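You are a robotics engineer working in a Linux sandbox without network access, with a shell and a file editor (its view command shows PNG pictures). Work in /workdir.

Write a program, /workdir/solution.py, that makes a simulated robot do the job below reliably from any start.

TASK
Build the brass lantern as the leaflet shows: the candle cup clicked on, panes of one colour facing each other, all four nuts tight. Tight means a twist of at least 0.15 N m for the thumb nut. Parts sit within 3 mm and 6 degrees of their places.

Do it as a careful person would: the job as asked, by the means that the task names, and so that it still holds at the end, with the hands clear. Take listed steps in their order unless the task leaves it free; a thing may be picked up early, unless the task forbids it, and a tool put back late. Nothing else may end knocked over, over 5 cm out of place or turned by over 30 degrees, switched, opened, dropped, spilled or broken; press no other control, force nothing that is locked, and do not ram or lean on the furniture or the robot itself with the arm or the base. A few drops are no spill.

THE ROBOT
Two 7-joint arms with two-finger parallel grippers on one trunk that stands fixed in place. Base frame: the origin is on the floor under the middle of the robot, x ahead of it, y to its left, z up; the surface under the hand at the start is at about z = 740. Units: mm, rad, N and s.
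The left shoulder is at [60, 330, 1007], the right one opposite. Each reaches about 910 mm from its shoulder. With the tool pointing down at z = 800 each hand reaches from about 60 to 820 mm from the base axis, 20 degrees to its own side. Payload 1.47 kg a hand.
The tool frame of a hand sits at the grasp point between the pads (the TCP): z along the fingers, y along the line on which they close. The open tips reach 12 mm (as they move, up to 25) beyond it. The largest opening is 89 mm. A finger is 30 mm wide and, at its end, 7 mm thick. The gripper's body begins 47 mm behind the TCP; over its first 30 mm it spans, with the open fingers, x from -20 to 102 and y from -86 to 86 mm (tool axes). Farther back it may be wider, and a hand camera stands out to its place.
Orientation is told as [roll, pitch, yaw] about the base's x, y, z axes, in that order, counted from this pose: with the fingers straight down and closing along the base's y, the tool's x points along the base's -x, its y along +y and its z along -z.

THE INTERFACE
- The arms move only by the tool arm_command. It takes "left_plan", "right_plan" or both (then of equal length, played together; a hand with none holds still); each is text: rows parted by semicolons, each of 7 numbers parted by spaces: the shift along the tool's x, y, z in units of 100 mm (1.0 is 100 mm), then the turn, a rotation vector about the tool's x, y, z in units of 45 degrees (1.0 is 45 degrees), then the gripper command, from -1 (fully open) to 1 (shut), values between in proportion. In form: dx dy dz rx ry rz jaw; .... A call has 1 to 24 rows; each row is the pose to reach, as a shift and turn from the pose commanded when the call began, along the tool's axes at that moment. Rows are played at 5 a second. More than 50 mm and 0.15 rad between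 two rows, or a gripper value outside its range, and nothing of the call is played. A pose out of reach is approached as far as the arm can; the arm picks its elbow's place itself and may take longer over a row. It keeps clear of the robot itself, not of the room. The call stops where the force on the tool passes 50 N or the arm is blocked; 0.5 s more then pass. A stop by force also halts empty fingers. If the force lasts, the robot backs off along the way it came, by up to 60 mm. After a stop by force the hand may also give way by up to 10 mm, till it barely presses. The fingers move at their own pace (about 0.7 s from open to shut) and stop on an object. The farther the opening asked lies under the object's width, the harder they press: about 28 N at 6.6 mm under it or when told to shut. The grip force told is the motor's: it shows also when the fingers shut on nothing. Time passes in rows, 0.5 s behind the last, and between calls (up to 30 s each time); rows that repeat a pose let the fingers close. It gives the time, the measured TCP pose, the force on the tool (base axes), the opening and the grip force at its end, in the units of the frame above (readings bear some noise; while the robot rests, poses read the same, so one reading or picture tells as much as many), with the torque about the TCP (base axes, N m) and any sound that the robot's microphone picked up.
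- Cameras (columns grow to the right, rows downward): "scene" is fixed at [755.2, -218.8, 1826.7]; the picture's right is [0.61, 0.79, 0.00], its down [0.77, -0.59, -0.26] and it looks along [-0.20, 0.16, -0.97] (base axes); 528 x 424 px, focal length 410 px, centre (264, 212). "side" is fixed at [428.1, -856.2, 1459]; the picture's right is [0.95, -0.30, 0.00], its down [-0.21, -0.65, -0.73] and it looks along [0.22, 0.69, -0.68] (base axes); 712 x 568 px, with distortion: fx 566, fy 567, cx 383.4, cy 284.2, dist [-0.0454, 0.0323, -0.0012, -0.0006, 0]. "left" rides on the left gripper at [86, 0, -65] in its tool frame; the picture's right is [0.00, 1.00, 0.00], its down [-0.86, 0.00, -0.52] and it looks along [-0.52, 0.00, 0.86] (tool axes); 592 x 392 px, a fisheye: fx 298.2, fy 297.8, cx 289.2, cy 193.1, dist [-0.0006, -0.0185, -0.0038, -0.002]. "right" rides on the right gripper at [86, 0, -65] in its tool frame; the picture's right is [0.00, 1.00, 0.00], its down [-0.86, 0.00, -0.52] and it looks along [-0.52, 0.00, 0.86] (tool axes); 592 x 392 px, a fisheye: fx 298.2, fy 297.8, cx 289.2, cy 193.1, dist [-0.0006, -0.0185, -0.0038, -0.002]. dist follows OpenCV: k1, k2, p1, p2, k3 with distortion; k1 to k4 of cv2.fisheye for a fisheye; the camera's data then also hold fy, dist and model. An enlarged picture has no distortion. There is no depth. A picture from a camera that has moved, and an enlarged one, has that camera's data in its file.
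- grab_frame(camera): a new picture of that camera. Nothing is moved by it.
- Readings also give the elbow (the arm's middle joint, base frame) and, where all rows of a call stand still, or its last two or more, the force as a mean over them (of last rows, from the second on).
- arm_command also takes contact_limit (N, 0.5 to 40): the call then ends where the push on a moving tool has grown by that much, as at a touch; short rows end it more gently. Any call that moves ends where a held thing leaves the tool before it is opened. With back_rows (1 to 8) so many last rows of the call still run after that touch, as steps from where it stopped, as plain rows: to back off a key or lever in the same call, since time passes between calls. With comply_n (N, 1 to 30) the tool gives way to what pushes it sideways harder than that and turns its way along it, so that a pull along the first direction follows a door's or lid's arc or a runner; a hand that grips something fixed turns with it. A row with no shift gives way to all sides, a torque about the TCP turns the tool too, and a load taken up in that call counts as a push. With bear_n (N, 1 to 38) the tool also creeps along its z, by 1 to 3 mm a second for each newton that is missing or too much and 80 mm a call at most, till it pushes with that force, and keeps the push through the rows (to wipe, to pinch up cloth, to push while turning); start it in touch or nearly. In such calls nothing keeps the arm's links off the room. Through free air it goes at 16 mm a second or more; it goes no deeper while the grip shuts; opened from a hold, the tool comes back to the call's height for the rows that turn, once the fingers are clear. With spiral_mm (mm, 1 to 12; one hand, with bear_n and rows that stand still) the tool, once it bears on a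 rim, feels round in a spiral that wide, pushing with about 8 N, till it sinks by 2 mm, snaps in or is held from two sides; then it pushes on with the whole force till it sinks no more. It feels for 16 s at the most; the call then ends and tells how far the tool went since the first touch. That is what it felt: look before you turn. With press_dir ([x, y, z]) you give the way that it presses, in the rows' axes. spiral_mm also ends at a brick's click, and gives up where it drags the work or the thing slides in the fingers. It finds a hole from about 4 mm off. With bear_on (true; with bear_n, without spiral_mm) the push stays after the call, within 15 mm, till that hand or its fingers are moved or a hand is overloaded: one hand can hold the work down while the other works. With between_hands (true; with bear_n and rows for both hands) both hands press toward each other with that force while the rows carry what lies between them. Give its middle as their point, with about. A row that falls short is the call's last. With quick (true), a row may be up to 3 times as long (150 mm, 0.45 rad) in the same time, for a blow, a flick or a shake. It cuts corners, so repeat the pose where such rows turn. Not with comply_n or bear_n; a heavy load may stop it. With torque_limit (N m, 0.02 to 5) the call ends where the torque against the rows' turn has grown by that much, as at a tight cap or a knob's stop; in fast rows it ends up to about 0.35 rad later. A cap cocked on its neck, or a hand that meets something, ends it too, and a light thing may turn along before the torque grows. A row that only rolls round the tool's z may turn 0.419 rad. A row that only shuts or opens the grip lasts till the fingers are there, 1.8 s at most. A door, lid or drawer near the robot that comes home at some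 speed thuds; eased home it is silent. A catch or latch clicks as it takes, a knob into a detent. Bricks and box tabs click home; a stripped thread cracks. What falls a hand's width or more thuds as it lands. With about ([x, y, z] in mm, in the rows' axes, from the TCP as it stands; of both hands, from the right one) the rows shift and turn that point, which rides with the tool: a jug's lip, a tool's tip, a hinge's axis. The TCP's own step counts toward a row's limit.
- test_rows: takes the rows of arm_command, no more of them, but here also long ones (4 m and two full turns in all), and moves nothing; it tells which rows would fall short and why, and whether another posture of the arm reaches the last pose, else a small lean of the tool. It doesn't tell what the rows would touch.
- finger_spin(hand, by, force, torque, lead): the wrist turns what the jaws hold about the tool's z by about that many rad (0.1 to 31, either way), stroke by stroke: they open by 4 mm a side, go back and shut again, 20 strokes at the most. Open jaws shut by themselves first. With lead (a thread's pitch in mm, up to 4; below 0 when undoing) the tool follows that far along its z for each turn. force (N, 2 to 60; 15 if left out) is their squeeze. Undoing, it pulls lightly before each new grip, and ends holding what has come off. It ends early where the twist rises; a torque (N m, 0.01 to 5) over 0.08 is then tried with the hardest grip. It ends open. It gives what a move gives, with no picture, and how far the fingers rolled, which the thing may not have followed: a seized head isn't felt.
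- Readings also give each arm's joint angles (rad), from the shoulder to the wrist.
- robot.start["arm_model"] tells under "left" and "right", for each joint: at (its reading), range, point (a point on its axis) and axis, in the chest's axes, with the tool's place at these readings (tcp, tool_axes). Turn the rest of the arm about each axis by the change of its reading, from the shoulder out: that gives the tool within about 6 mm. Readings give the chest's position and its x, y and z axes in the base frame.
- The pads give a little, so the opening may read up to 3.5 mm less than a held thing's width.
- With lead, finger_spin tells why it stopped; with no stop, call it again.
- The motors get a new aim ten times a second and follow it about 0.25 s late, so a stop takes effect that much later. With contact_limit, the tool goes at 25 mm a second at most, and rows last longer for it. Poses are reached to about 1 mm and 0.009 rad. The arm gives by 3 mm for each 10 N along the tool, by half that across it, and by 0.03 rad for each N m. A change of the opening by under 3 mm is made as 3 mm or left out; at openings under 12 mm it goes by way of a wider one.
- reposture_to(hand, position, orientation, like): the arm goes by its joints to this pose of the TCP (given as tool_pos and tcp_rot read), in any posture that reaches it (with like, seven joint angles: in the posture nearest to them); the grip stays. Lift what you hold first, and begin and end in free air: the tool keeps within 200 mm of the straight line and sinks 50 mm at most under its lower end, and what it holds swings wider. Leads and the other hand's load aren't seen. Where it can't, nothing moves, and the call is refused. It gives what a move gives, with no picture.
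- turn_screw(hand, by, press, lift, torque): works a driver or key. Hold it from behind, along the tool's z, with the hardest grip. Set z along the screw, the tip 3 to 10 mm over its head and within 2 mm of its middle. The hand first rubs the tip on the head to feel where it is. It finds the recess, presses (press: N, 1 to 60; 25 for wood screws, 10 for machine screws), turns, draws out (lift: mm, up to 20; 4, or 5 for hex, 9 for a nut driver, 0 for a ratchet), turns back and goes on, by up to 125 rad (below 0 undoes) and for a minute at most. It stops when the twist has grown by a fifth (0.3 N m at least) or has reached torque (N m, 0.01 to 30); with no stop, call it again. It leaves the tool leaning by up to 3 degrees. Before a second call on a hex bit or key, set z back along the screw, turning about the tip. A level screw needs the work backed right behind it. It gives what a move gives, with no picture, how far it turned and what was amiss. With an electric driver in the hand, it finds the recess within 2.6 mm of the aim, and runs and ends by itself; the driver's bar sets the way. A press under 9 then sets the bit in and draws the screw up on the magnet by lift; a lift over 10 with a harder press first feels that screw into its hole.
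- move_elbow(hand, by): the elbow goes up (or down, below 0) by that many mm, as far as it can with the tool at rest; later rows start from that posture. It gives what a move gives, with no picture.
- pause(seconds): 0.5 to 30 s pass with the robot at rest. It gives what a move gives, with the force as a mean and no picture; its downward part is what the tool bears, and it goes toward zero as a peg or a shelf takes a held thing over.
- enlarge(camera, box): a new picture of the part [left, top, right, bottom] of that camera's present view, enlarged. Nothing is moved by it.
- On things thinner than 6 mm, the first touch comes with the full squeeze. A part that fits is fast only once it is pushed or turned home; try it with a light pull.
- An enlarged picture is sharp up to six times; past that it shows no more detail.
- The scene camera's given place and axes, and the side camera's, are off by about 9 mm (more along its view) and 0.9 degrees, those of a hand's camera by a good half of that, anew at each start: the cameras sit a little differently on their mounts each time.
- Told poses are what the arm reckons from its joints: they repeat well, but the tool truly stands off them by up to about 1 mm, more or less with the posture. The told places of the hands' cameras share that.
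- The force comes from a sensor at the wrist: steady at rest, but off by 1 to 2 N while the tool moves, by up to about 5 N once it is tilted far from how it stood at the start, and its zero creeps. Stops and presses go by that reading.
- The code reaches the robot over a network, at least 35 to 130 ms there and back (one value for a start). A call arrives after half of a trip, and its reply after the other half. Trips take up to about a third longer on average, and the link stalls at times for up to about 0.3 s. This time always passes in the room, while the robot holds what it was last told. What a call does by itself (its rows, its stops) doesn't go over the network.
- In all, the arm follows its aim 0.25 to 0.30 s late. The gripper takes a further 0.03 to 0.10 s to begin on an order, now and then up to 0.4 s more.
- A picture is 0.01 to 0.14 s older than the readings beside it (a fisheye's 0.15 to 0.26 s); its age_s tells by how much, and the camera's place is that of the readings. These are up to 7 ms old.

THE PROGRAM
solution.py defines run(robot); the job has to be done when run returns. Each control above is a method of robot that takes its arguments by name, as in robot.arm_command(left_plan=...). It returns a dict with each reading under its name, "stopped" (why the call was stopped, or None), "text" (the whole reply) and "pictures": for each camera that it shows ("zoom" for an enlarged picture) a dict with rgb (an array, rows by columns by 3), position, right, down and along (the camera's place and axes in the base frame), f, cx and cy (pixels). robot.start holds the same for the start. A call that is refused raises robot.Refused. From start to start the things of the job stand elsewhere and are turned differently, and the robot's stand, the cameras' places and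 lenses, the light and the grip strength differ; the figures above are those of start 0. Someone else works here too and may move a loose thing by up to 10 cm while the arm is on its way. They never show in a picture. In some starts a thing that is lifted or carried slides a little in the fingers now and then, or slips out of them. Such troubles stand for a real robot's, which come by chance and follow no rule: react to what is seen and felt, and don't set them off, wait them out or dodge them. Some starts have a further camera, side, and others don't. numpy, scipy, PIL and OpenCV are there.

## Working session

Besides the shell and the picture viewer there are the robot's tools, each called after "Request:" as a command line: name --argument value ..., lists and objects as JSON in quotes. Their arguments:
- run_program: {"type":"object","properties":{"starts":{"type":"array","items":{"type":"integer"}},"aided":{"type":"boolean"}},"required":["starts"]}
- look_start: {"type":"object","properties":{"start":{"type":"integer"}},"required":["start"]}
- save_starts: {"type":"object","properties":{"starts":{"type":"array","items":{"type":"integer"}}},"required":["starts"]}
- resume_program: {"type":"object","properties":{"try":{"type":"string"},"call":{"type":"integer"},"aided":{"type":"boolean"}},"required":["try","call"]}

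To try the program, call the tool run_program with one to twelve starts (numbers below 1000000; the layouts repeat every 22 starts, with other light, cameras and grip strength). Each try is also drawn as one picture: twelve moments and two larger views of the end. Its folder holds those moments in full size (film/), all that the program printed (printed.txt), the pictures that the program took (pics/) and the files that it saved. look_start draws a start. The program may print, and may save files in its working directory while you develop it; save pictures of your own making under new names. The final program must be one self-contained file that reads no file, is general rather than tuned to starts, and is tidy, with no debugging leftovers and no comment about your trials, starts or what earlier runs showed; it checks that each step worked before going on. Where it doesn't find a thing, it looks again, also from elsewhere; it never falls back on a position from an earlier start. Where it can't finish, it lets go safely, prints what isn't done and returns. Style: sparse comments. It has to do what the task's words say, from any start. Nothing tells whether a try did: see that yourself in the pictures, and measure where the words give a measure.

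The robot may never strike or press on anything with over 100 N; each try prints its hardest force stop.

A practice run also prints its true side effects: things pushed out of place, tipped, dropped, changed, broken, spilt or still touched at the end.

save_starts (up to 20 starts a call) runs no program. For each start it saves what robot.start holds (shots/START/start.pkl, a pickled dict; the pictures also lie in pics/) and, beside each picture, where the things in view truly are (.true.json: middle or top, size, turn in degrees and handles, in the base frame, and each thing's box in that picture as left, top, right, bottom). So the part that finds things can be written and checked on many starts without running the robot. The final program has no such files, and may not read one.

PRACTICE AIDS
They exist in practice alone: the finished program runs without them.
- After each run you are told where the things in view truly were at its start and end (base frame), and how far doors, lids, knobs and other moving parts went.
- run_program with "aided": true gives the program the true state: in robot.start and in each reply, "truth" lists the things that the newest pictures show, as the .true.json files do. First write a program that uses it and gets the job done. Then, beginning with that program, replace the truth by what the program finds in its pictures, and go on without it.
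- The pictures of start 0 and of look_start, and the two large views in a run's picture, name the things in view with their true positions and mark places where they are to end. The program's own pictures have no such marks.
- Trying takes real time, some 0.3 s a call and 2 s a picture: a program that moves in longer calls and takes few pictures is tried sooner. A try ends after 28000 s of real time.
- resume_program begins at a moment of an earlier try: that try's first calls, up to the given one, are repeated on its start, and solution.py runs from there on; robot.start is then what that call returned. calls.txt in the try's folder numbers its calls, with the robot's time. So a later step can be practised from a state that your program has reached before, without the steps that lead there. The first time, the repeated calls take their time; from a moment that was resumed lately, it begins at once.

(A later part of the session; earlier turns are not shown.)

View /workdir/v/a.png

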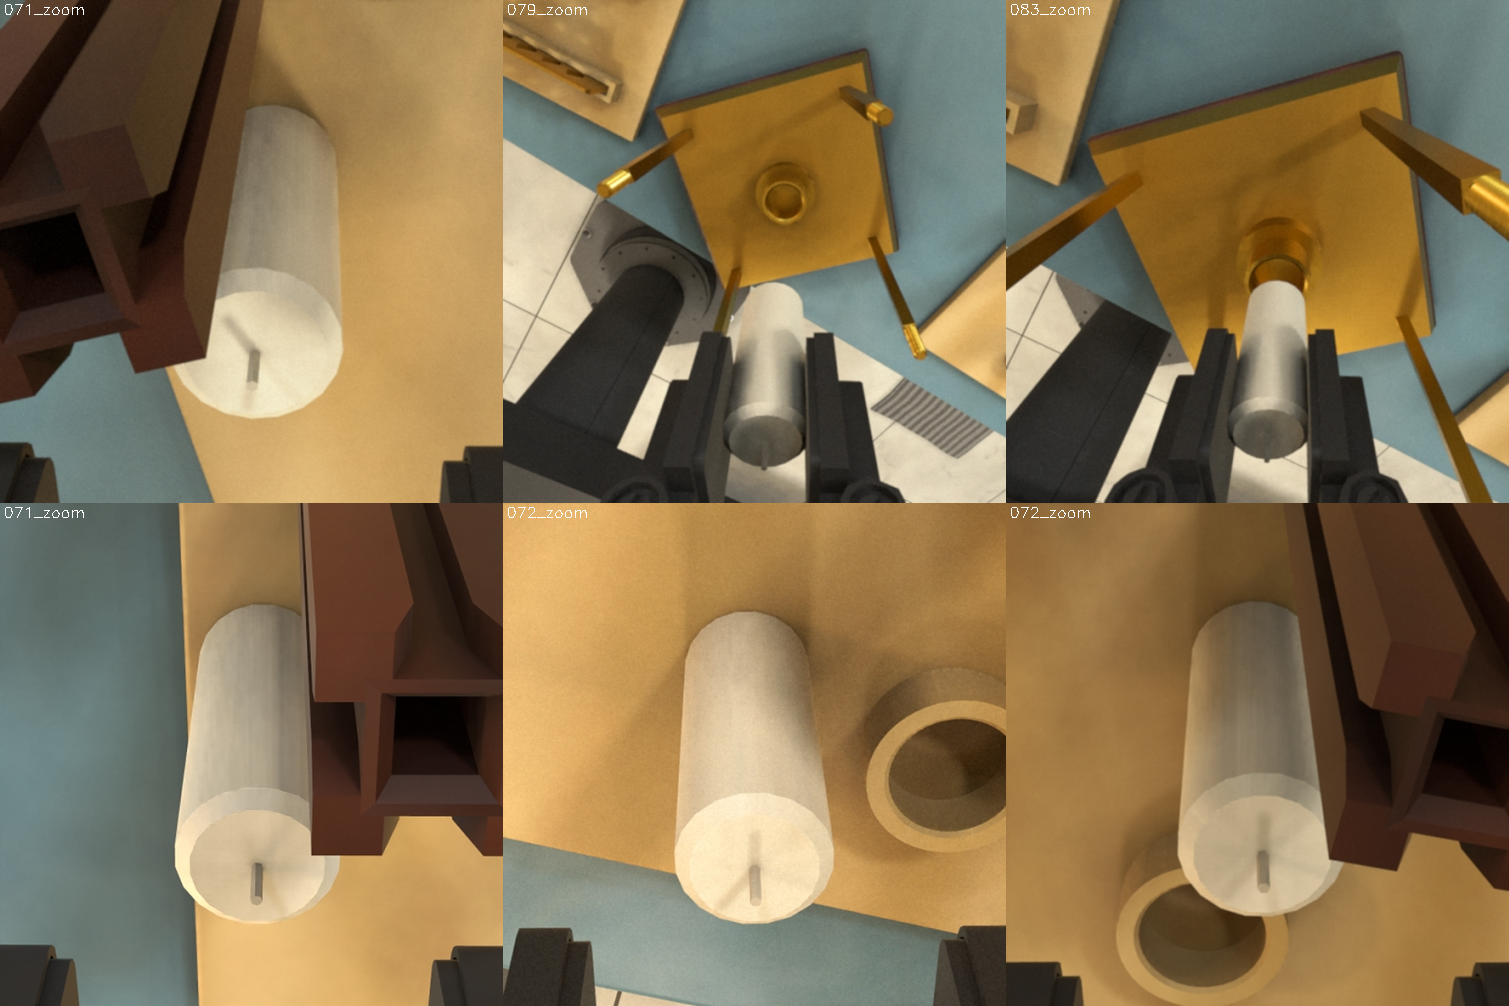

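```bash
cd /workdir; ls; wc -l src/*.py dev/*.py
```

```text
__pycache__
dev
pics
runs
shots
solution.py
src
start0
v
    69 src/a_base.py
    82 src/b_shape.py
   137 src/c_parts.py
   200 src/d_fit.py
   188 src/e_hand.py
   204 src/f_find.py
   128 src/g_plan.py
   343 src/h_job.py
    35 dev/ba.py
    44 dev/cam.py
    30 dev/d1.py
    59 dev/d2.py
    21 dev/d3.py
    28 dev/dbg.py
    12 dev/dbg0.py
    39 dev/dims.py
    60 dev/e1.py
    30 dev/e2.py
    10 dev/e3.py
     9 dev/ed.py
    11 dev/m.py
    52 dev/off.py
    11 dev/ortho.py
    12 dev/t1.py
    38 dev/t2.py
     8 dev/t3.py
    29 dev/t4.py
    33 dev/t5.py
    12 dev/t6.py
    46 dev/t7.py
    25 dev/t8.py
    11 dev/t9.py
    76 dev/trace.py
    41 dev/x0.py
    73 dev/x1.py
  2206 total
```

```bash
cd /workdir; cat src/a_base.py src/b_shape.py src/c_parts.py
```

```text
"""Builds the brass lantern: cup, candle, posts, pierced panels, panes, roof, thumb nuts."""
from collections import namedtuple
from copy import copy
from functools import lru_cache
from itertools import product

import cv2
import numpy as np
from numpy.linalg import inv, norm
from scipy.optimize import least_squares
from scipy.spatial.transform import Rotation

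TABLE = 740.0
BOARD = 749.0
X, Y, Z = np.eye(3)
DEG = np.pi / 180
RANDOM = np.random.default_rng(0)


# ---------------------------------------------------------------- geometry

def rot(vector):
    return Rotation.from_rotvec(vector).as_matrix()


def rotvec(R):
    return Rotation.from_matrix(R[:3, :3]).as_rotvec()


def frame(p=(0, 0, 0), R=np.eye(3)):
    T = np.eye(4)
    T[:3, :3], T[:3, 3] = R, p
    return T


def shift(x=0.0, y=0.0, z=0.0):
    return frame((x, y, z))


def turn(axis, angle):
    return frame(R=rot(axis * angle))


def apply(T, points):
    return np.asarray(points, float) @ T[:3, :3].T + T[:3, 3]


def unit(v):
    return v / (norm(v, axis=-1, keepdims=True) + 1e-12)


def dot(a, b):
    return (a * b).sum(-1)


def wrap(angle, period=2 * np.pi):
    return (angle + period / 2) % period - period / 2


def heading(v):
    return np.arctan2(v[1], v[0])


def between(a, b):
    """The shortest rotation vector that takes direction a to direction b."""
    axis = np.cross(a, b)
    return unit(axis) * np.arctan2(norm(axis), a @ b)


# ---------------------------------------------------------------- shapes

class Shape:
    """Convex solids for hiding and clearance, and points on edges for fitting to pictures."""

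    def __init__(self, spacing=1.5):
        self.spacing = spacing
        self.solids, self.rows = [], []

    def line(self, a, b, left, right=None, smooth=False):
        a, b = np.asarray(a, float), np.asarray(b, float)
        count = int(norm(b - a) / self.spacing + 0.8)
        for t in (np.arange(count) + 0.5) / count:
            self.rows.append([*(a + (b - a) * t), *unit(b - a), *left, *(left if right is None else right), smooth])

    def loop(self, points, normal):
        for a, b in zip(points, np.roll(points, -1, 0)):
            self.line(a, b, normal)

    def stack(self, levels, edges=True):
        """A solid through a pile of polygons, each counter-clockwise seen from the next."""
        levels = np.asarray(levels, float)
        axis = unit(np.cross(levels[0, 1] - levels[0, 0], levels[0, 2] - levels[0, 1]))
        along = np.roll(levels, -1, 1) - levels
        faces = unit(np.cross(along[:-1], levels[1:] - levels[:-1]))
        count = levels.shape[1]
        for low, high, sides in zip(levels, levels[1:], faces):
            if (high[0] - low[0]) @ axis > 0.01:
                step = max(1, count // 16)
                normals = np.vstack([sides[::step], -axis, axis])
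                corners = np.vstack([low[::step], high[::step]])
                self.solids.append((normals, (np.vstack([low, high]) @ normals.T).max(0), corners))
        if edges:
            caps = np.concatenate([np.tile(-axis, (1, count, 1)), faces, np.tile(axis, (1, count, 1))])
            for i, level in enumerate(levels):
                for j in range(count):
                    under, over = caps[i, j], caps[i + 1, j]
                    self.line(level[j], level[j] + along[i, j], under, over, under @ over > 0.9)
                    if i < len(faces):
                        beside = faces[i, j - 1]
                        self.line(level[j], levels[i + 1, j], beside, over, beside @ over > 0.8)
        return self

    def lathe(self, profile, sides=32, at=(0, 0), edges=True):
        return self.stack([polygon(r, z, sides, at) for r, z in profile], edges)

    def box(self, low, high, edges=False):
        (a, b, c), (d, e, f) = np.minimum(low, high), np.maximum(low, high)
        return self.stack([[(a, b, z), (d, b, z), (d, e, z), (a, e, z)] for z in (c, f)], edges)

    def done(self):
        rows = np.array(self.rows, float).reshape(-1, 13)
        self.points, self.tangents, self.left, self.right = (rows[:, i:i + 3] for i in (0, 3, 6, 9))
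        self.smooth = rows[:, 12] > 0
        self.corners = np.vstack([solid[2] for solid in self.solids])
        halves = np.vstack([(c + np.roll(c, k, 0)) / 2 for _, _, c in self.solids for k in (1, len(c) // 2)])
        self.hull = np.vstack([self.corners, halves, self.points[::4]])
        self.middle = (self.corners.min(0) + self.corners.max(0)) / 2
        self.radius = norm(self.corners - self.middle, axis=1).max()
        return self

    def hides(self, eye, points):
        hidden = np.zeros(len(points), bool)
        for normals, offsets, _ in self.solids:
            gap = offsets - 0.15 - normals @ eye
            rate = (points - eye) @ normals.T
            with np.errstate(divide="ignore", invalid="ignore"):
                t = gap / rate
            enter = np.where(rate < 0, t, 0).max(1)
            hidden |= np.maximum(enter, 0) < np.minimum(np.where(rate > 0, t, 1).min(1), 1)
        return hidden

    def distance(self, points):
        return np.min([(points @ normals.T - offsets).max(1) for normals, offsets, _ in self.solids], 0)


def polygon(r, z, sides=32, at=(0, 0)):
    angles = (np.arange(sides) + 0.5) * 2 * np.pi / sides
    r = r / np.cos(np.pi / sides) if sides == 4 else r
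    return np.c_[at[0] + r * np.cos(angles), at[1] + r * np.sin(angles), np.full(sides, z)]


RODS = np.array([(50, 50), (50, -50), (-50, 50), (-50, -50)], float)
RING = (-85, 72)
HOLDERS = [(x, y) for x in (-99, -33, 33, 99) for y in (-60, 60)]
FLOOR_Z, POST_TOP_Z, ROOF_TOP_Z, ROD_TOP_Z = 24.0, 134.0, 137.0, 152.0


def foot_shape():
    shape = Shape(2).lathe([(69.9, 3.2), (69.9, 9.2)], 4).lathe([(68.1, 12.1), (63, FLOOR_Z)], 4)
    shape.box((-60, -60, 0), (60, 60, 12))
    for at in RODS:
        shape.lathe([(3, FLOOR_Z), (3, 131.8)], 4, at).lathe([(3, 131.8), (3, 150.4), (2, ROD_TOP_Z)], 16, at)
    return shape.lathe([(4, FLOOR_Z), (4, 31.8), (2.8, 33)], 16).done()


def cup_shape():
    shape = Shape().lathe([(19, 0), (19, 10)]).lathe([(13.5, 10), (13.5, 27)])
    shape.loop(polygon(11.9, 27), Z)
    return shape.done()


def post_shape():
    shape = Shape().lathe([(9, 0), (9, 110)], 4, edges=False)
    for quarter in range(4):
        R = rot(Z * quarter * np.pi / 2)
        shape.line(R @ [9, 9, 0], R @ [9, 9, 110], R @ X, R @ Y)
        for side in (1, -1):
            shape.line(R @ [9, 2 * side, 5], R @ [9, 2 * side, 105], R @ X)
        for z, out in ((0, -Z), (110, Z)):
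            shape.line(R @ [5.5, -3.75, z], R @ [5.5, 3.75, z], out)
            shape.line(R @ [4.45, -4.45, z], R @ [4.45, 4.45, z], out)
            for side in (1, -1):
                mouth = R @ [9, 3.75 * side, z]
                shape.line(mouth, R @ [9, 9 * side, z], R @ X, out)
                shape.line(mouth, R @ [9, 2 * side, z] - 5 * out, R @ X)
                shape.line(mouth, R @ [5.5, 3.75 * side, z], out)
    return shape.done()


def sheet_shape(height, pierced):
    outline = [(-42.5, 0), (42.5, 0), (44, 5), (44, height - 5),
               (42.5, height), (-42.5, height), (-44, height - 5), (-44, 5)]
    shape = Shape(2).stack([[(x, y, z) for x, z in outline] for y in (1.5, -1.5)])
    for x in np.arange(-28, 29, 14) if pierced else ():
        for y in (1.5, -1.5):
            shape.loop(np.array([(x - 4.5, y, 18), (x, y, 8), (x + 4.5, y, 18), (x, y, 28)]), unit(y * Y))
    return shape.done()


def roof_shape():
    shape = Shape(2).lathe([(64, 0), (64, 3)], 4)
    for at in RODS:
        shape.loop(polygon(4, 3, 16, at), Z)
    shape.lathe([(34, 3), (33.5, 20), (30, 30), (23, 38), (11, 45)], 16, edges=False)
    return shape.lathe([(12, 45), (12, 67.3), (6, 72), (0.5, 74)]).done()


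def nut_shape():
    shape = Shape().lathe([(7.4, 0), (7.4, 12)]).lathe([(12.4, 12), (12.4, 24)]).lathe([(11, 24), (1, 33)])
    shape.loop(polygon(3.8, 0, 16), -Z)
    return shape.done()


def board_shape():
    shape = Shape(3).box((-125, -160, 0), (125, 160, 9), edges=True).lathe([(14.5, 9), (14.5, 22)], 16, RING)
    shape.loop(polygon(11, 22, 16, RING), Z)
    return shape.done()


def rack_shape():
    shape = Shape(4).box((-125, -125, 0), (125, 125, 9), edges=True)
    for x, y in HOLDERS:
        shape.box((x - 6, y - 49, 9), (x + 6, y + 49, 23), edges=True)
    return shape.done()


SHAPES = {
    "foot": foot_shape(), "cup": cup_shape(), "post": post_shape(), "roof": roof_shape(),
    "candle": Shape().lathe([(8.5, 0), (10.5, 2), (10.5, 58), (8.5, 60)]).done(),
    "panel": sheet_shape(36, True), "pane": sheet_shape(72, False),
    "nut": nut_shape(), "board": board_shape(), "rack": rack_shape(),
}


def merged(items):
    """One shape out of several (shape, pose) pairs."""
    whole = Shape()
    whole.rows = np.vstack([np.c_[apply(T, s.points), np.hstack([v @ T[:3, :3].T for v in (s.tangents, s.left, s.right)]),
                                  s.smooth] for s, T in items])
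    for shape, T in items:
        for normals, offsets, corners in shape.solids:
            turned = normals @ T[:3, :3].T
            whole.solids.append((turned, offsets + turned @ T[:3, 3], apply(T, corners)))
    return whole.done()


def tip_depth(opening):
    """How far the fingertips reach beyond the TCP."""
    return np.sqrt(55 ** 2 - (opening / 2 - 9) ** 2) - 29.9


@lru_cache(maxsize=None)
def gripper_shape(opening):
    shape, tip, y = Shape(), tip_depth(opening), opening / 2
    for side in (1, -1):
        shape.stack([[(-x, side * y, z), (x, side * y, z), (x, side * (y + 7), z), (-x, side * (y + 7), z)][::side]
                     for x, z in ((15, tip - 38), (15, tip - 3), (12, tip))], edges=False)
        shape.box((-9, side * y, tip - 38), (9, side * (y + 13), tip - 9))
        link = [(y + 1, tip - 37), (y + 16, tip - 38), (51 + 0.8 * y, tip - 60 - 0.4 * y),
                (51 + 0.8 * y, tip - 74 - 0.3 * y), (45, -92), (min(y + 1, 22), -47)]
        shape.stack([[(x, side * v, z) for v, z in link[::-side]] for x in (16, -16)], edges=False)
    shape.stack([[(-x, -51, z), (x, -51, z), (x, 51, z), (-x, 51, z)] for x, z in ((38, -155), (24, -47))], edges=False)
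    shape.lathe([(95, -300), (95, -215), (48, -190), (48, -155)], 8, edges=False)
    for half, outline in ((15, [(72, -78), (97, -64), (108, -88), (88, -102)]),
                          (6, [(32, -114), (78, -86), (84, -96), (32, -128)])):
        shape.stack([[(x, v, z) for x, z in outline] for v in (-half, half)], edges=False)
    return shape.done()


@lru_cache(maxsize=None)
def finger_shape(opening):
    """What of the gripper can hide things from its own camera."""
    shape = Shape()
    shape.solids = gripper_shape(opening).solids[:9]
    return shape.done()




def finger_outline():
    """The edges of the wide open fingers that their camera sees against the room."""
    shape, y = Shape(0.7).box((-1, -1, -1), (1, 1, 1)), 44.42
    for side in (1, -1):
        for line in (((15, y + 6.9, 2), (15, y + 6.9, 8)), ((15, y + 2, 9), (15, y + 5.5, 9)),
                     ((-10, y, 9.8), (10, y, 9.8)), ((-15.1, y, -20), (-15.1, y, 7))):
            shape.line(*np.array(line) * [1, side, 1], X)
    shape.done().radius = 50
    return shape
```

```bash
cd /workdir; cat src/d_fit.py src/e_hand.py
```

```text
# ---------------------------------------------------------------- pictures

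LENS_TILT = 31.2 * DEG
LENS = frame((86, 0, -65), np.array([[0, 1, 0], [-np.cos(LENS_TILT), 0, -np.sin(LENS_TILT)],
                                     [-np.sin(LENS_TILT), 0, np.cos(LENS_TILT)]]).T)


class View:
    """A hand camera's picture; mount is the camera's true place relative to its told one."""

    def __init__(self, picture, mount, opening=89.0, table=None):
        self.rgb = np.ascontiguousarray(picture["rgb"])
        self.focal = np.array([picture["f"], picture.get("fy", picture["f"])])
        self.centre = np.array([picture["cx"], picture["cy"]]) - 0.5
        self.dist = picture["dist"] if picture.get("model") == "fisheye" else None
        u, _, vt = np.linalg.svd(np.array([picture["right"], picture["down"], picture["along"]]).T)
        self.told = frame(picture["position"], u @ vt)
        self.tool = self.told @ inv(LENS)
        self.pose = self.told @ mount
        self.table, self.fingers = table, [(finger_shape(round(opening)), self.tool)]
        self.maps = {}

    @property
    def eye(self):
        return self.pose[:3, 3]

    def bend(self, angle):
        return 1 + angle ** 2 * np.polyval(self.dist[::-1], angle ** 2)

    def project(self, points):
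        v = (points - self.eye) @ self.pose[:3, :3]
        if self.dist is None:
            return v[..., :2] / np.maximum(v[..., 2:], 1e-3) * self.focal + self.centre
        r = np.hypot(v[..., :1], v[..., 1:2]) + 1e-9
        angle = np.minimum(np.arctan2(r, v[..., 2:]), 1.4)
        return v[..., :2] / r * angle * self.bend(angle) * self.focal + self.centre

    def rays(self, pixels):
        """Directions in the camera's axes."""
        x = (pixels - self.centre) / self.focal
        if self.dist is None:
            return unit(np.c_[x, np.ones(len(x))])
        angle = r = norm(x, axis=1, keepdims=True)
        for _ in range(10):
            angle = r / self.bend(angle)
        return np.c_[unit(x) * np.sin(angle), np.cos(angle)]

    def inside(self, pixels, margin=3):
        within = ((pixels > margin) & (pixels < np.array(self.rgb.shape[1::-1]) - 1 - margin)).all(-1)
        return within if self.dist is None else within & (norm(pixels - self.centre, axis=-1) < 0.97 * self.focal[0])

    def image(self, level):
        if level not in self.maps:
            self.maps[level] = (cv2.pyrDown(self.image(level - 1)) if level
                                else cv2.GaussianBlur(self.rgb.astype(np.float32), (0, 0), 0.7))
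        return self.maps[level]

    def grain(self, level):
        """Edge direction per pixel, as a doubled angle whose length saturates with contrast."""
        if ("grain", level) not in self.maps:
            gx, gy = (cv2.Sobel(self.image(level), cv2.CV_32F, *d, scale=1 / 8) for d in ((1, 0), (0, 1)))
            xx, xy, yy = (gx * gx).sum(2), (gx * gy).sum(2), (gy * gy).sum(2)
            field = np.dstack([xx - yy, 2 * xy]) / (xx + yy + 60)[..., None]
            self.maps["grain", level] = cv2.GaussianBlur(field, (0, 0), 0.6)
        return self.maps["grain", level]


def lookup(image, pixels):
    flat = pixels.astype(np.float32).reshape(len(pixels), -1, 2)
    values = cv2.remap(image, flat, None, cv2.INTER_LINEAR, borderMode=cv2.BORDER_REPLICATE)
    return values.reshape(pixels.shape[:-1] + image.shape[2:])


class Edges:
    """The edge points of a shape that a view shows, and how they move when the shape does."""

    def __init__(self, view, shape, pose, others=(), most=400):
        self.view = view
        eye = apply(inv(pose), view.eye)
        sight = eye - shape.points
        left, right = (sight * shape.left).sum(1) > 0, (sight * shape.right).sum(1) > 0
        index = np.flatnonzero(np.where(shape.smooth, left ^ right, left | right))
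        points = apply(pose, shape.points[index])
        pixels = view.project(points)
        step = view.project(points + 0.1 * shape.tangents[index] @ pose[:3, :3].T) - pixels
        keep = np.flatnonzero(view.inside(pixels))
        length = np.cumsum(norm(step[keep], axis=1))
        if len(keep):
            stride = max(length[-1] / most, np.percentile(np.diff(length, prepend=0), 80))
            keep = keep[np.diff(length // stride, prepend=-1) > 0]
        keep = keep[~shape.hides(eye, shape.points[index[keep]])]
        self.whole = len(keep)
        ray = apply(pose, shape.middle) - view.eye
        for other, where in [*view.fingers, *others]:
            offset = apply(where, other.middle) - view.eye
            if len(keep) and norm(np.cross(offset, unit(ray))) < other.radius + shape.radius:
                back = inv(where)
                keep = keep[~other.hides(apply(back, view.eye), apply(back, points[keep]))]
        self.index, self.points, self.pixels = index[keep], points[keep], pixels[keep]
        self.along = unit(step[keep])
        self.across = self.along[:, ::-1] * [1, -1]
        self.rate = np.stack([view.project(self.points + 0.1 * a) - self.pixels for a in (X, Y, Z)], 2) / 0.1
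        self.scale = np.median(norm(self.rate, axis=(1, 2))) / 2 ** 0.5 if len(keep) else 1.0

    def motion(self, pivot):
        """Pixel shift per step along, and per turn about, the axes of the pivot frame."""
        swing = np.cross((self.points - pivot[:3, 3])[:, None], self.rate)
        return np.concatenate([self.rate @ pivot[:3, :3], swing @ pivot[:3, :3]], 2)

    def level(self, blur):
        return int(np.clip(np.round(np.log2(blur * self.scale)), 0, 4))

    def agreement(self, blur, pixels=None):
        level = self.level(blur)
        field = lookup(self.view.grain(level), (self.pixels[None] if pixels is None else pixels) / 2 ** level)
        nx, ny = self.across.T
        return field[..., 0] * (nx * nx - ny * ny) + field[..., 1] * (2 * nx * ny)

    def offsets(self, reach):
        """Signed pixel distances to the likeliest edge across each point, and a trust in each."""
        level = self.level(reach / 4)
        size = 2 ** level
        reach = max(reach * self.scale / size, 1.5)
        steps = np.arange(-np.ceil(reach) - 2, np.ceil(reach) + 2.1, 0.5)
        grid = (self.pixels[:, None, None] / size + steps[:, None, None] * self.across[:, None, None]
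                + np.array([-1.5, 0, 1.5])[:, None] * self.along[:, None, None])
        profile = lookup(self.view.image(level), grid).mean(2)
        slope = norm(profile[:, 2:] - profile[:, :-2], axis=2)
        before, middle, after = slope[:, :-2], slope[:, 1:-1], slope[:, 2:]
        steps = steps[2:-2]
        trust = middle ** 2 / (middle ** 2 + 36) * ((middle >= before) & (middle > after))
        merit = trust * middle ** 0.25 * np.exp(-(steps / reach) ** 2)
        best = np.arange(len(merit)), merit.argmax(1)
        fine = 0.25 * (after[best] - before[best]) / np.maximum(2 * middle[best] - before[best] - after[best], 1e-6)
        return (steps[best[1]] + np.clip(fine, -0.5, 0.5)) * size, trust[best]


class Fit:
    """Fits a shape's pose to views. spread: the prior's deviations along and about the pivot's axes."""

    def __init__(self, shape, pose, views, others, spread, pivot=None):
        self.shape, self.views, self.others = shape, views, others
        self.spread = np.array(spread, float) * [1, 1, 1, DEG, DEG, DEG]
        self.pivot = frame(apply(pose, shape.middle)) if pivot is None else pivot
        self.first, self.step = pose, np.zeros(6)
        self.score = 0.0

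    @property
    def pose(self):
        return self.pivot @ frame(self.step[:3], rot(self.step[3:])) @ inv(self.pivot) @ self.first

    def edges(self, most):
        found = [Edges(view, self.shape, self.pose, self.others, most) for view in self.views]
        pivot = self.pivot @ shift(*self.step[:3])
        return [(e, e.motion(pivot)) for e in found if len(e.index) > 5]

    def search(self, blur, count=1200):
        """Random search over the prior's range, narrowing round the best few."""
        edges = self.edges(160)
        if not edges:
            return self
        width = np.minimum(2.5 * self.spread, 1e3)
        fine = np.minimum(self.spread, blur * np.r_[1, 1, 1, [1.5 / self.shape.radius] * 3])
        tries = RANDOM.uniform(-1, 1, (count, 6)) * width - self.step
        tries[0] = 0
        for blur, width in ((blur, fine), (blur / 2, fine / 2), (blur / 3, fine / 4), (blur / 4, fine)):
            score = sum(e.agreement(blur, e.pixels + (m @ tries.T).transpose(2, 0, 1)).sum(1) for e, m in edges)
            score /= sum(len(e.index) for e, _ in edges)
            score -= 0.003 * (((self.step + tries) / (self.spread + 1e-9)) ** 2).sum(1)
            best = tries[np.argsort(-score)[:12]]
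            tries = np.vstack([best, np.repeat(best, 24, 0) + RANDOM.normal(size=(288, 6)) * width])
        self.step, self.score = self.step + best[0], score.max()
        return self

    def refine(self, reaches=(1.5, 1.0, 0.6, 0.4)):
        for reach in reaches:
            rows, misses, trusts = [], [], []
            for e, motion in self.edges(500):
                offset, trust = e.offsets(reach)
                noise = 0.4 + 0.25 * reach * e.scale
                rows.append((e.across[:, :, None] * motion).sum(1) * self.spread / noise)
                misses.append(offset / noise)
                trusts.append(trust)
            if not rows:
                self.score = 0.0
                return self
            rows, misses, trusts = np.vstack(rows), np.concatenate(misses), np.concatenate(trusts)
            now, change = self.step / (self.spread + 1e-12), np.zeros(6)
            for _ in range(6):
                weight = 0.25 * trusts / (1 + (misses - rows @ change) ** 2 / 2) ** 2
                normal = rows.T @ (rows * weight[:, None]) + np.eye(6)
                change = np.linalg.solve(normal, rows.T @ (weight * misses) - now)
            self.step = self.step + change * self.spread
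            self.doubt = np.sqrt(np.diag(inv(normal))) * self.spread
        edges = [e for e, _ in self.edges(500)]
        enough = max(sum(len(e.index) for e in edges), 0.4 * sum(e.whole for e in edges), 30)
        self.score = sum(e.agreement(0.3).sum() for e in edges) / enough
        return self


# ---------------------------------------------------------------- hands

DOWN = np.diag([1.0, -1.0, -1.0])
WIDEST = 88.9


def tool_pose(p, swing, lean=(0, 0, 0)):
    """Fingers down and the camera towards the heading swing, then leant by a level rotation vector."""
    return frame(p, rot(lean) @ rot(Z * swing) @ DOWN)


def swing_and_lean(T, near):
    lean = between(-Z, T[:3, 2])
    return near + wrap(heading(rot(-lean) @ T[:3, 0]) - near), lean


class Mishap(Exception):
    """Something that a new look and another try may put right."""


class Hand:
    def __init__(self, robot, name, readings):
        self.robot, self.name, self.readings = robot, name, readings
        self.side = 1 if name == "left" else -1
        self.shoulder = np.array(readings["chest position"]) + robot.start["arm_model"][name]["point"][0]
        self.lens = robot.start["pictures"][name]
        self.mount, self.table = np.eye(4), None
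        self.width, self.load, self.in_hand = WIDEST, None, None
        self.aim = self.pose

    def call(self, control, **arguments):
        reply = getattr(self.robot, control)(**arguments)
        self.readings.update(reply)
        return reply

    def read(self, what):
        return np.array(self.readings[f"{self.name}_{what}"], float)

    @property
    def pose(self):
        R = Rotation.from_euler("xyz", self.read("tcp_rot")).as_matrix() @ np.diag([-1.0, 1, -1])
        return frame(self.read("tool_pos"), R)

    @property
    def opening(self):
        return float(self.read("opening"))

    def bearing(self, T):
        return heading(T[:3, 3] - self.shoulder)

    def posture(self, T):
        """With the elbow up: the reach to spare in mm, the wrist's bend, and its roll from mid range."""
        z = T[..., :3, 2]
        forearm = flange = T[..., :3, 3] - 247 * z - self.shoulder
        for _ in range(3):
            out = unit(forearm - dot(forearm, z)[..., None] * z)
            wrist = flange - 76 * out
            reach, way = norm(wrist, axis=-1, keepdims=True), unit(wrist)
            drop = np.arccos(np.minimum((351 ** 2 + reach ** 2 - 298 ** 2) / (702 * reach), 1)) + 12.75 * DEG
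            forearm = np.cos(drop) * way - np.sin(drop) * unit(Z - way * way[..., 2:])
        roll = np.arctan2(dot(out, T[..., :3, 1]), dot(out, T[..., :3, 0]))
        return 649 - reach[..., 0], np.arccos(np.clip(dot(forearm, z), -1, 1)), roll

    def strain(self, T):
        """How awkward a pose is; infinite if the arm can't take it."""
        spare, bend, roll = self.posture(T)
        lean = np.arccos(np.clip(-T[..., 2, 2], -1, 1))
        cost = (lean ** 2 + 0.3 * (np.maximum(40 - spare, 0) / 30) ** 2 + 2 * np.maximum(0.45 - bend, 0)
                + 0.02 * roll ** 2 + 0.3 * np.maximum(abs(roll) - 2, 0))
        return np.where((spare > 5) & (abs(roll) < 2.55) & (bend < 2.2) & (lean < 1.4), cost, np.inf)

    def within_reach(self, T):
        for _ in range(40):
            if self.posture(T)[0] > 8:
                break
            T = frame(5 * unit((self.shoulder - T[:3, 3]) * [1, 1, 0])) @ T
        return T

    def path(self, goals, stride, sweep, start=None):
        """Poses through the goals; the wrist never rolls across its end stop."""
        last = self.aim if start is None else start
        _, _, _, _, forearm, _, wrist = self.read("joint angles")
        roll = self.posture(last)[2] if start is not None or abs(forearm) > 1.2 else self.side * wrist
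        swing, lean = swing_and_lean(last, self.bearing(last) + roll)
        poses = []
        for goal in goals:
            to_swing, to_lean = swing_and_lean(goal, self.bearing(goal) + self.posture(goal)[2])
            way = goal[:3, 3] - last[:3, 3]
            count = int(1.25 * max(norm(way) / stride, (abs(to_swing - swing) + norm(to_lean - lean)) / sweep)) + 1
            for t in np.arange(1, count + 1) / count:
                t -= 0.25 * np.sin(2 * np.pi * t) / (2 * np.pi)
                poses.append(tool_pose(last[:3, 3] + way * t, swing + (to_swing - swing) * t, lean + (to_lean - lean) * t))
            last, swing, lean = goal, to_swing, to_lean
        return poses

    def rows(self, poses):
        steps = [inv(self.aim) @ T for T in poses]
        jaw = np.clip(1 - 2 * self.width / WIDEST, -1, 1)
        text = ";".join(" ".join(f"{v:.5f}" for v in (*s[:3, 3] / 100, *rotvec(s) / (np.pi / 4), jaw)) for s in steps)
        return {self.name + "_plan": text}

    def play(self, poses, **options):
        stopped = self.call("arm_command", **self.rows(poses), **options)["stopped"]
        astray = norm(self.pose[:3, 3] - poses[-1][:3, 3]) > 3 + norm(self.read("force"))
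        self.aim = self.pose if stopped or astray else poses[-1]
        return stopped

    def move(self, *goals, stride=45, sweep=0.14, still=1, **options):
        """Goes through the goals; tells why it was stopped, if it was."""
        poses = self.path(goals, stride, sweep)
        poses += poses[-1:] * still
        for part in np.array_split(np.array(poses), -(-len(poses) // 24)):
            stopped = self.play(part, **options)
            if stopped:
                return stopped
        return None

    def grip(self, width):
        self.width = width
        self.play([self.aim])
        return self.opening

    def rest(self, seconds=0.5):
        self.call("pause", seconds=seconds)

    def outlook(self, T):
        """The view from a tool pose, for its geometry only."""
        right, down, along, position = (T @ LENS)[:3].T
        return View(dict(self.lens, position=position, right=right, down=down, along=along), self.mount)

    def picture(self, points=None, margin=8):
        """The camera's whole view, or an enlarged one of the given points."""
        if points is not None:
            pixels = self.outlook(self.pose).project(np.asarray(points))
            size = np.array(self.lens["rgb"].shape[1::-1])
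            low, high = np.clip(pixels.min(0) - margin, 0, size - 60), np.clip(pixels.max(0) + margin, 60, size)
            grow = np.maximum(60 - (high - low), 0) / 2
            box = [int(v) for v in (*np.maximum(low - grow, 0), *np.minimum(high + grow, size))]
            reply = self.call("enlarge", camera=self.name, box=box)
            return View(reply["pictures"]["zoom"], self.mount, self.opening, self.table)
        return View(self.call("grab_frame", camera=self.name)["pictures"][self.name], self.mount, self.opening, self.table)


def calibrate(views):
    """The camera's mount, from the open fingers' outline and from features that the views have in common."""
    mean = copy(views[0])
    mean.rgb = np.mean([view.rgb for view in views], 0).astype(np.uint8)
    mean.pose, mean.fingers, mean.maps = LENS, [], {}
    fingers = Fit(finger_outline(), np.eye(4), [mean], [], (6, 5, 7, 0.6, 0.6, 0.6), frame()).search(5, 4000).search(2).refine()
    seen, told = (inv(LENS) @ fingers.pose)[:3, 3], inv(LENS)[:3, 3]

    sift = cv2.SIFT_create(contrastThreshold=0.02, enable_precise_upscale=True)
    features, pairs = [], []
    for view in views:
        keys, looks = sift.detectAndCompute(cv2.cvtColor(view.rgb, cv2.COLOR_RGB2GRAY), None)
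        features.append((np.array([key.pt for key in keys]), looks))
    for i, (pixels, looks) in enumerate(features):
        for j, (pixels2, looks2) in enumerate(features[:i]):
            matches = [(a.queryIdx, a.trainIdx) for a, b in cv2.BFMatcher().knnMatch(looks, looks2, k=2)
                       if a.distance < 0.8 * b.distance]
            a, b = np.array(matches, int).reshape(-1, 2).T
            moved = norm(pixels[a] - pixels2[b], axis=1) > 4
            pairs.append((i, j, views[i].rays(pixels[a[moved]]), views[j].rays(pixels2[b[moved]])))

    def misses(x):
        poses = [view.told @ frame(x[:3] + d[:3], rot(x[3:6] + d[3:])) for view, d in zip(views, x[6:].reshape(-1, 6))]
        out = []
        for i, j, a, b in pairs:
            a, b, base = a @ poses[i][:3, :3].T, b @ poses[j][:3, :3].T, poses[j][:3, 3] - poses[i][:3, 3]
            one, two = np.cross(base, a), np.cross(base, b)
            out.append(300 * (one * b).sum(1) / np.sqrt((one ** 2 + two ** 2).sum(1)))
        return np.concatenate(out)

    def cost(x, noise):
        miss = misses(x) / noise
        held = (x[:3] + rot(x[3:6]) @ seen - told) / 0.2 * (fingers.score > 0.6)
        return np.r_[np.sign(miss) * np.sqrt(np.log1p(miss ** 2)), x / prior, held]

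    prior = np.r_[5, 5, 5, 0.01, 0.01, 0.01, np.tile([0.5, 0.5, 0.5, 0.001, 0.001, 0.001], len(views))]
    x = np.zeros(len(prior))
    for noise in (5, 1.5, 0.6):
        x = least_squares(cost, x, x_scale=prior, args=(noise,), max_nfev=15).x
    mount = frame(x[:3], rot(x[3:6]))
    mean.pose = LENS @ mount
    fingers = Fit(finger_outline(), np.eye(4), [mean], [], (1, 1, 1, 0.05, 0.05, 0.05), frame()).search(1).refine()
    return inv(LENS) @ inv(fingers.pose) @ LENS @ mount if fingers.score > 0.6 else mount
```

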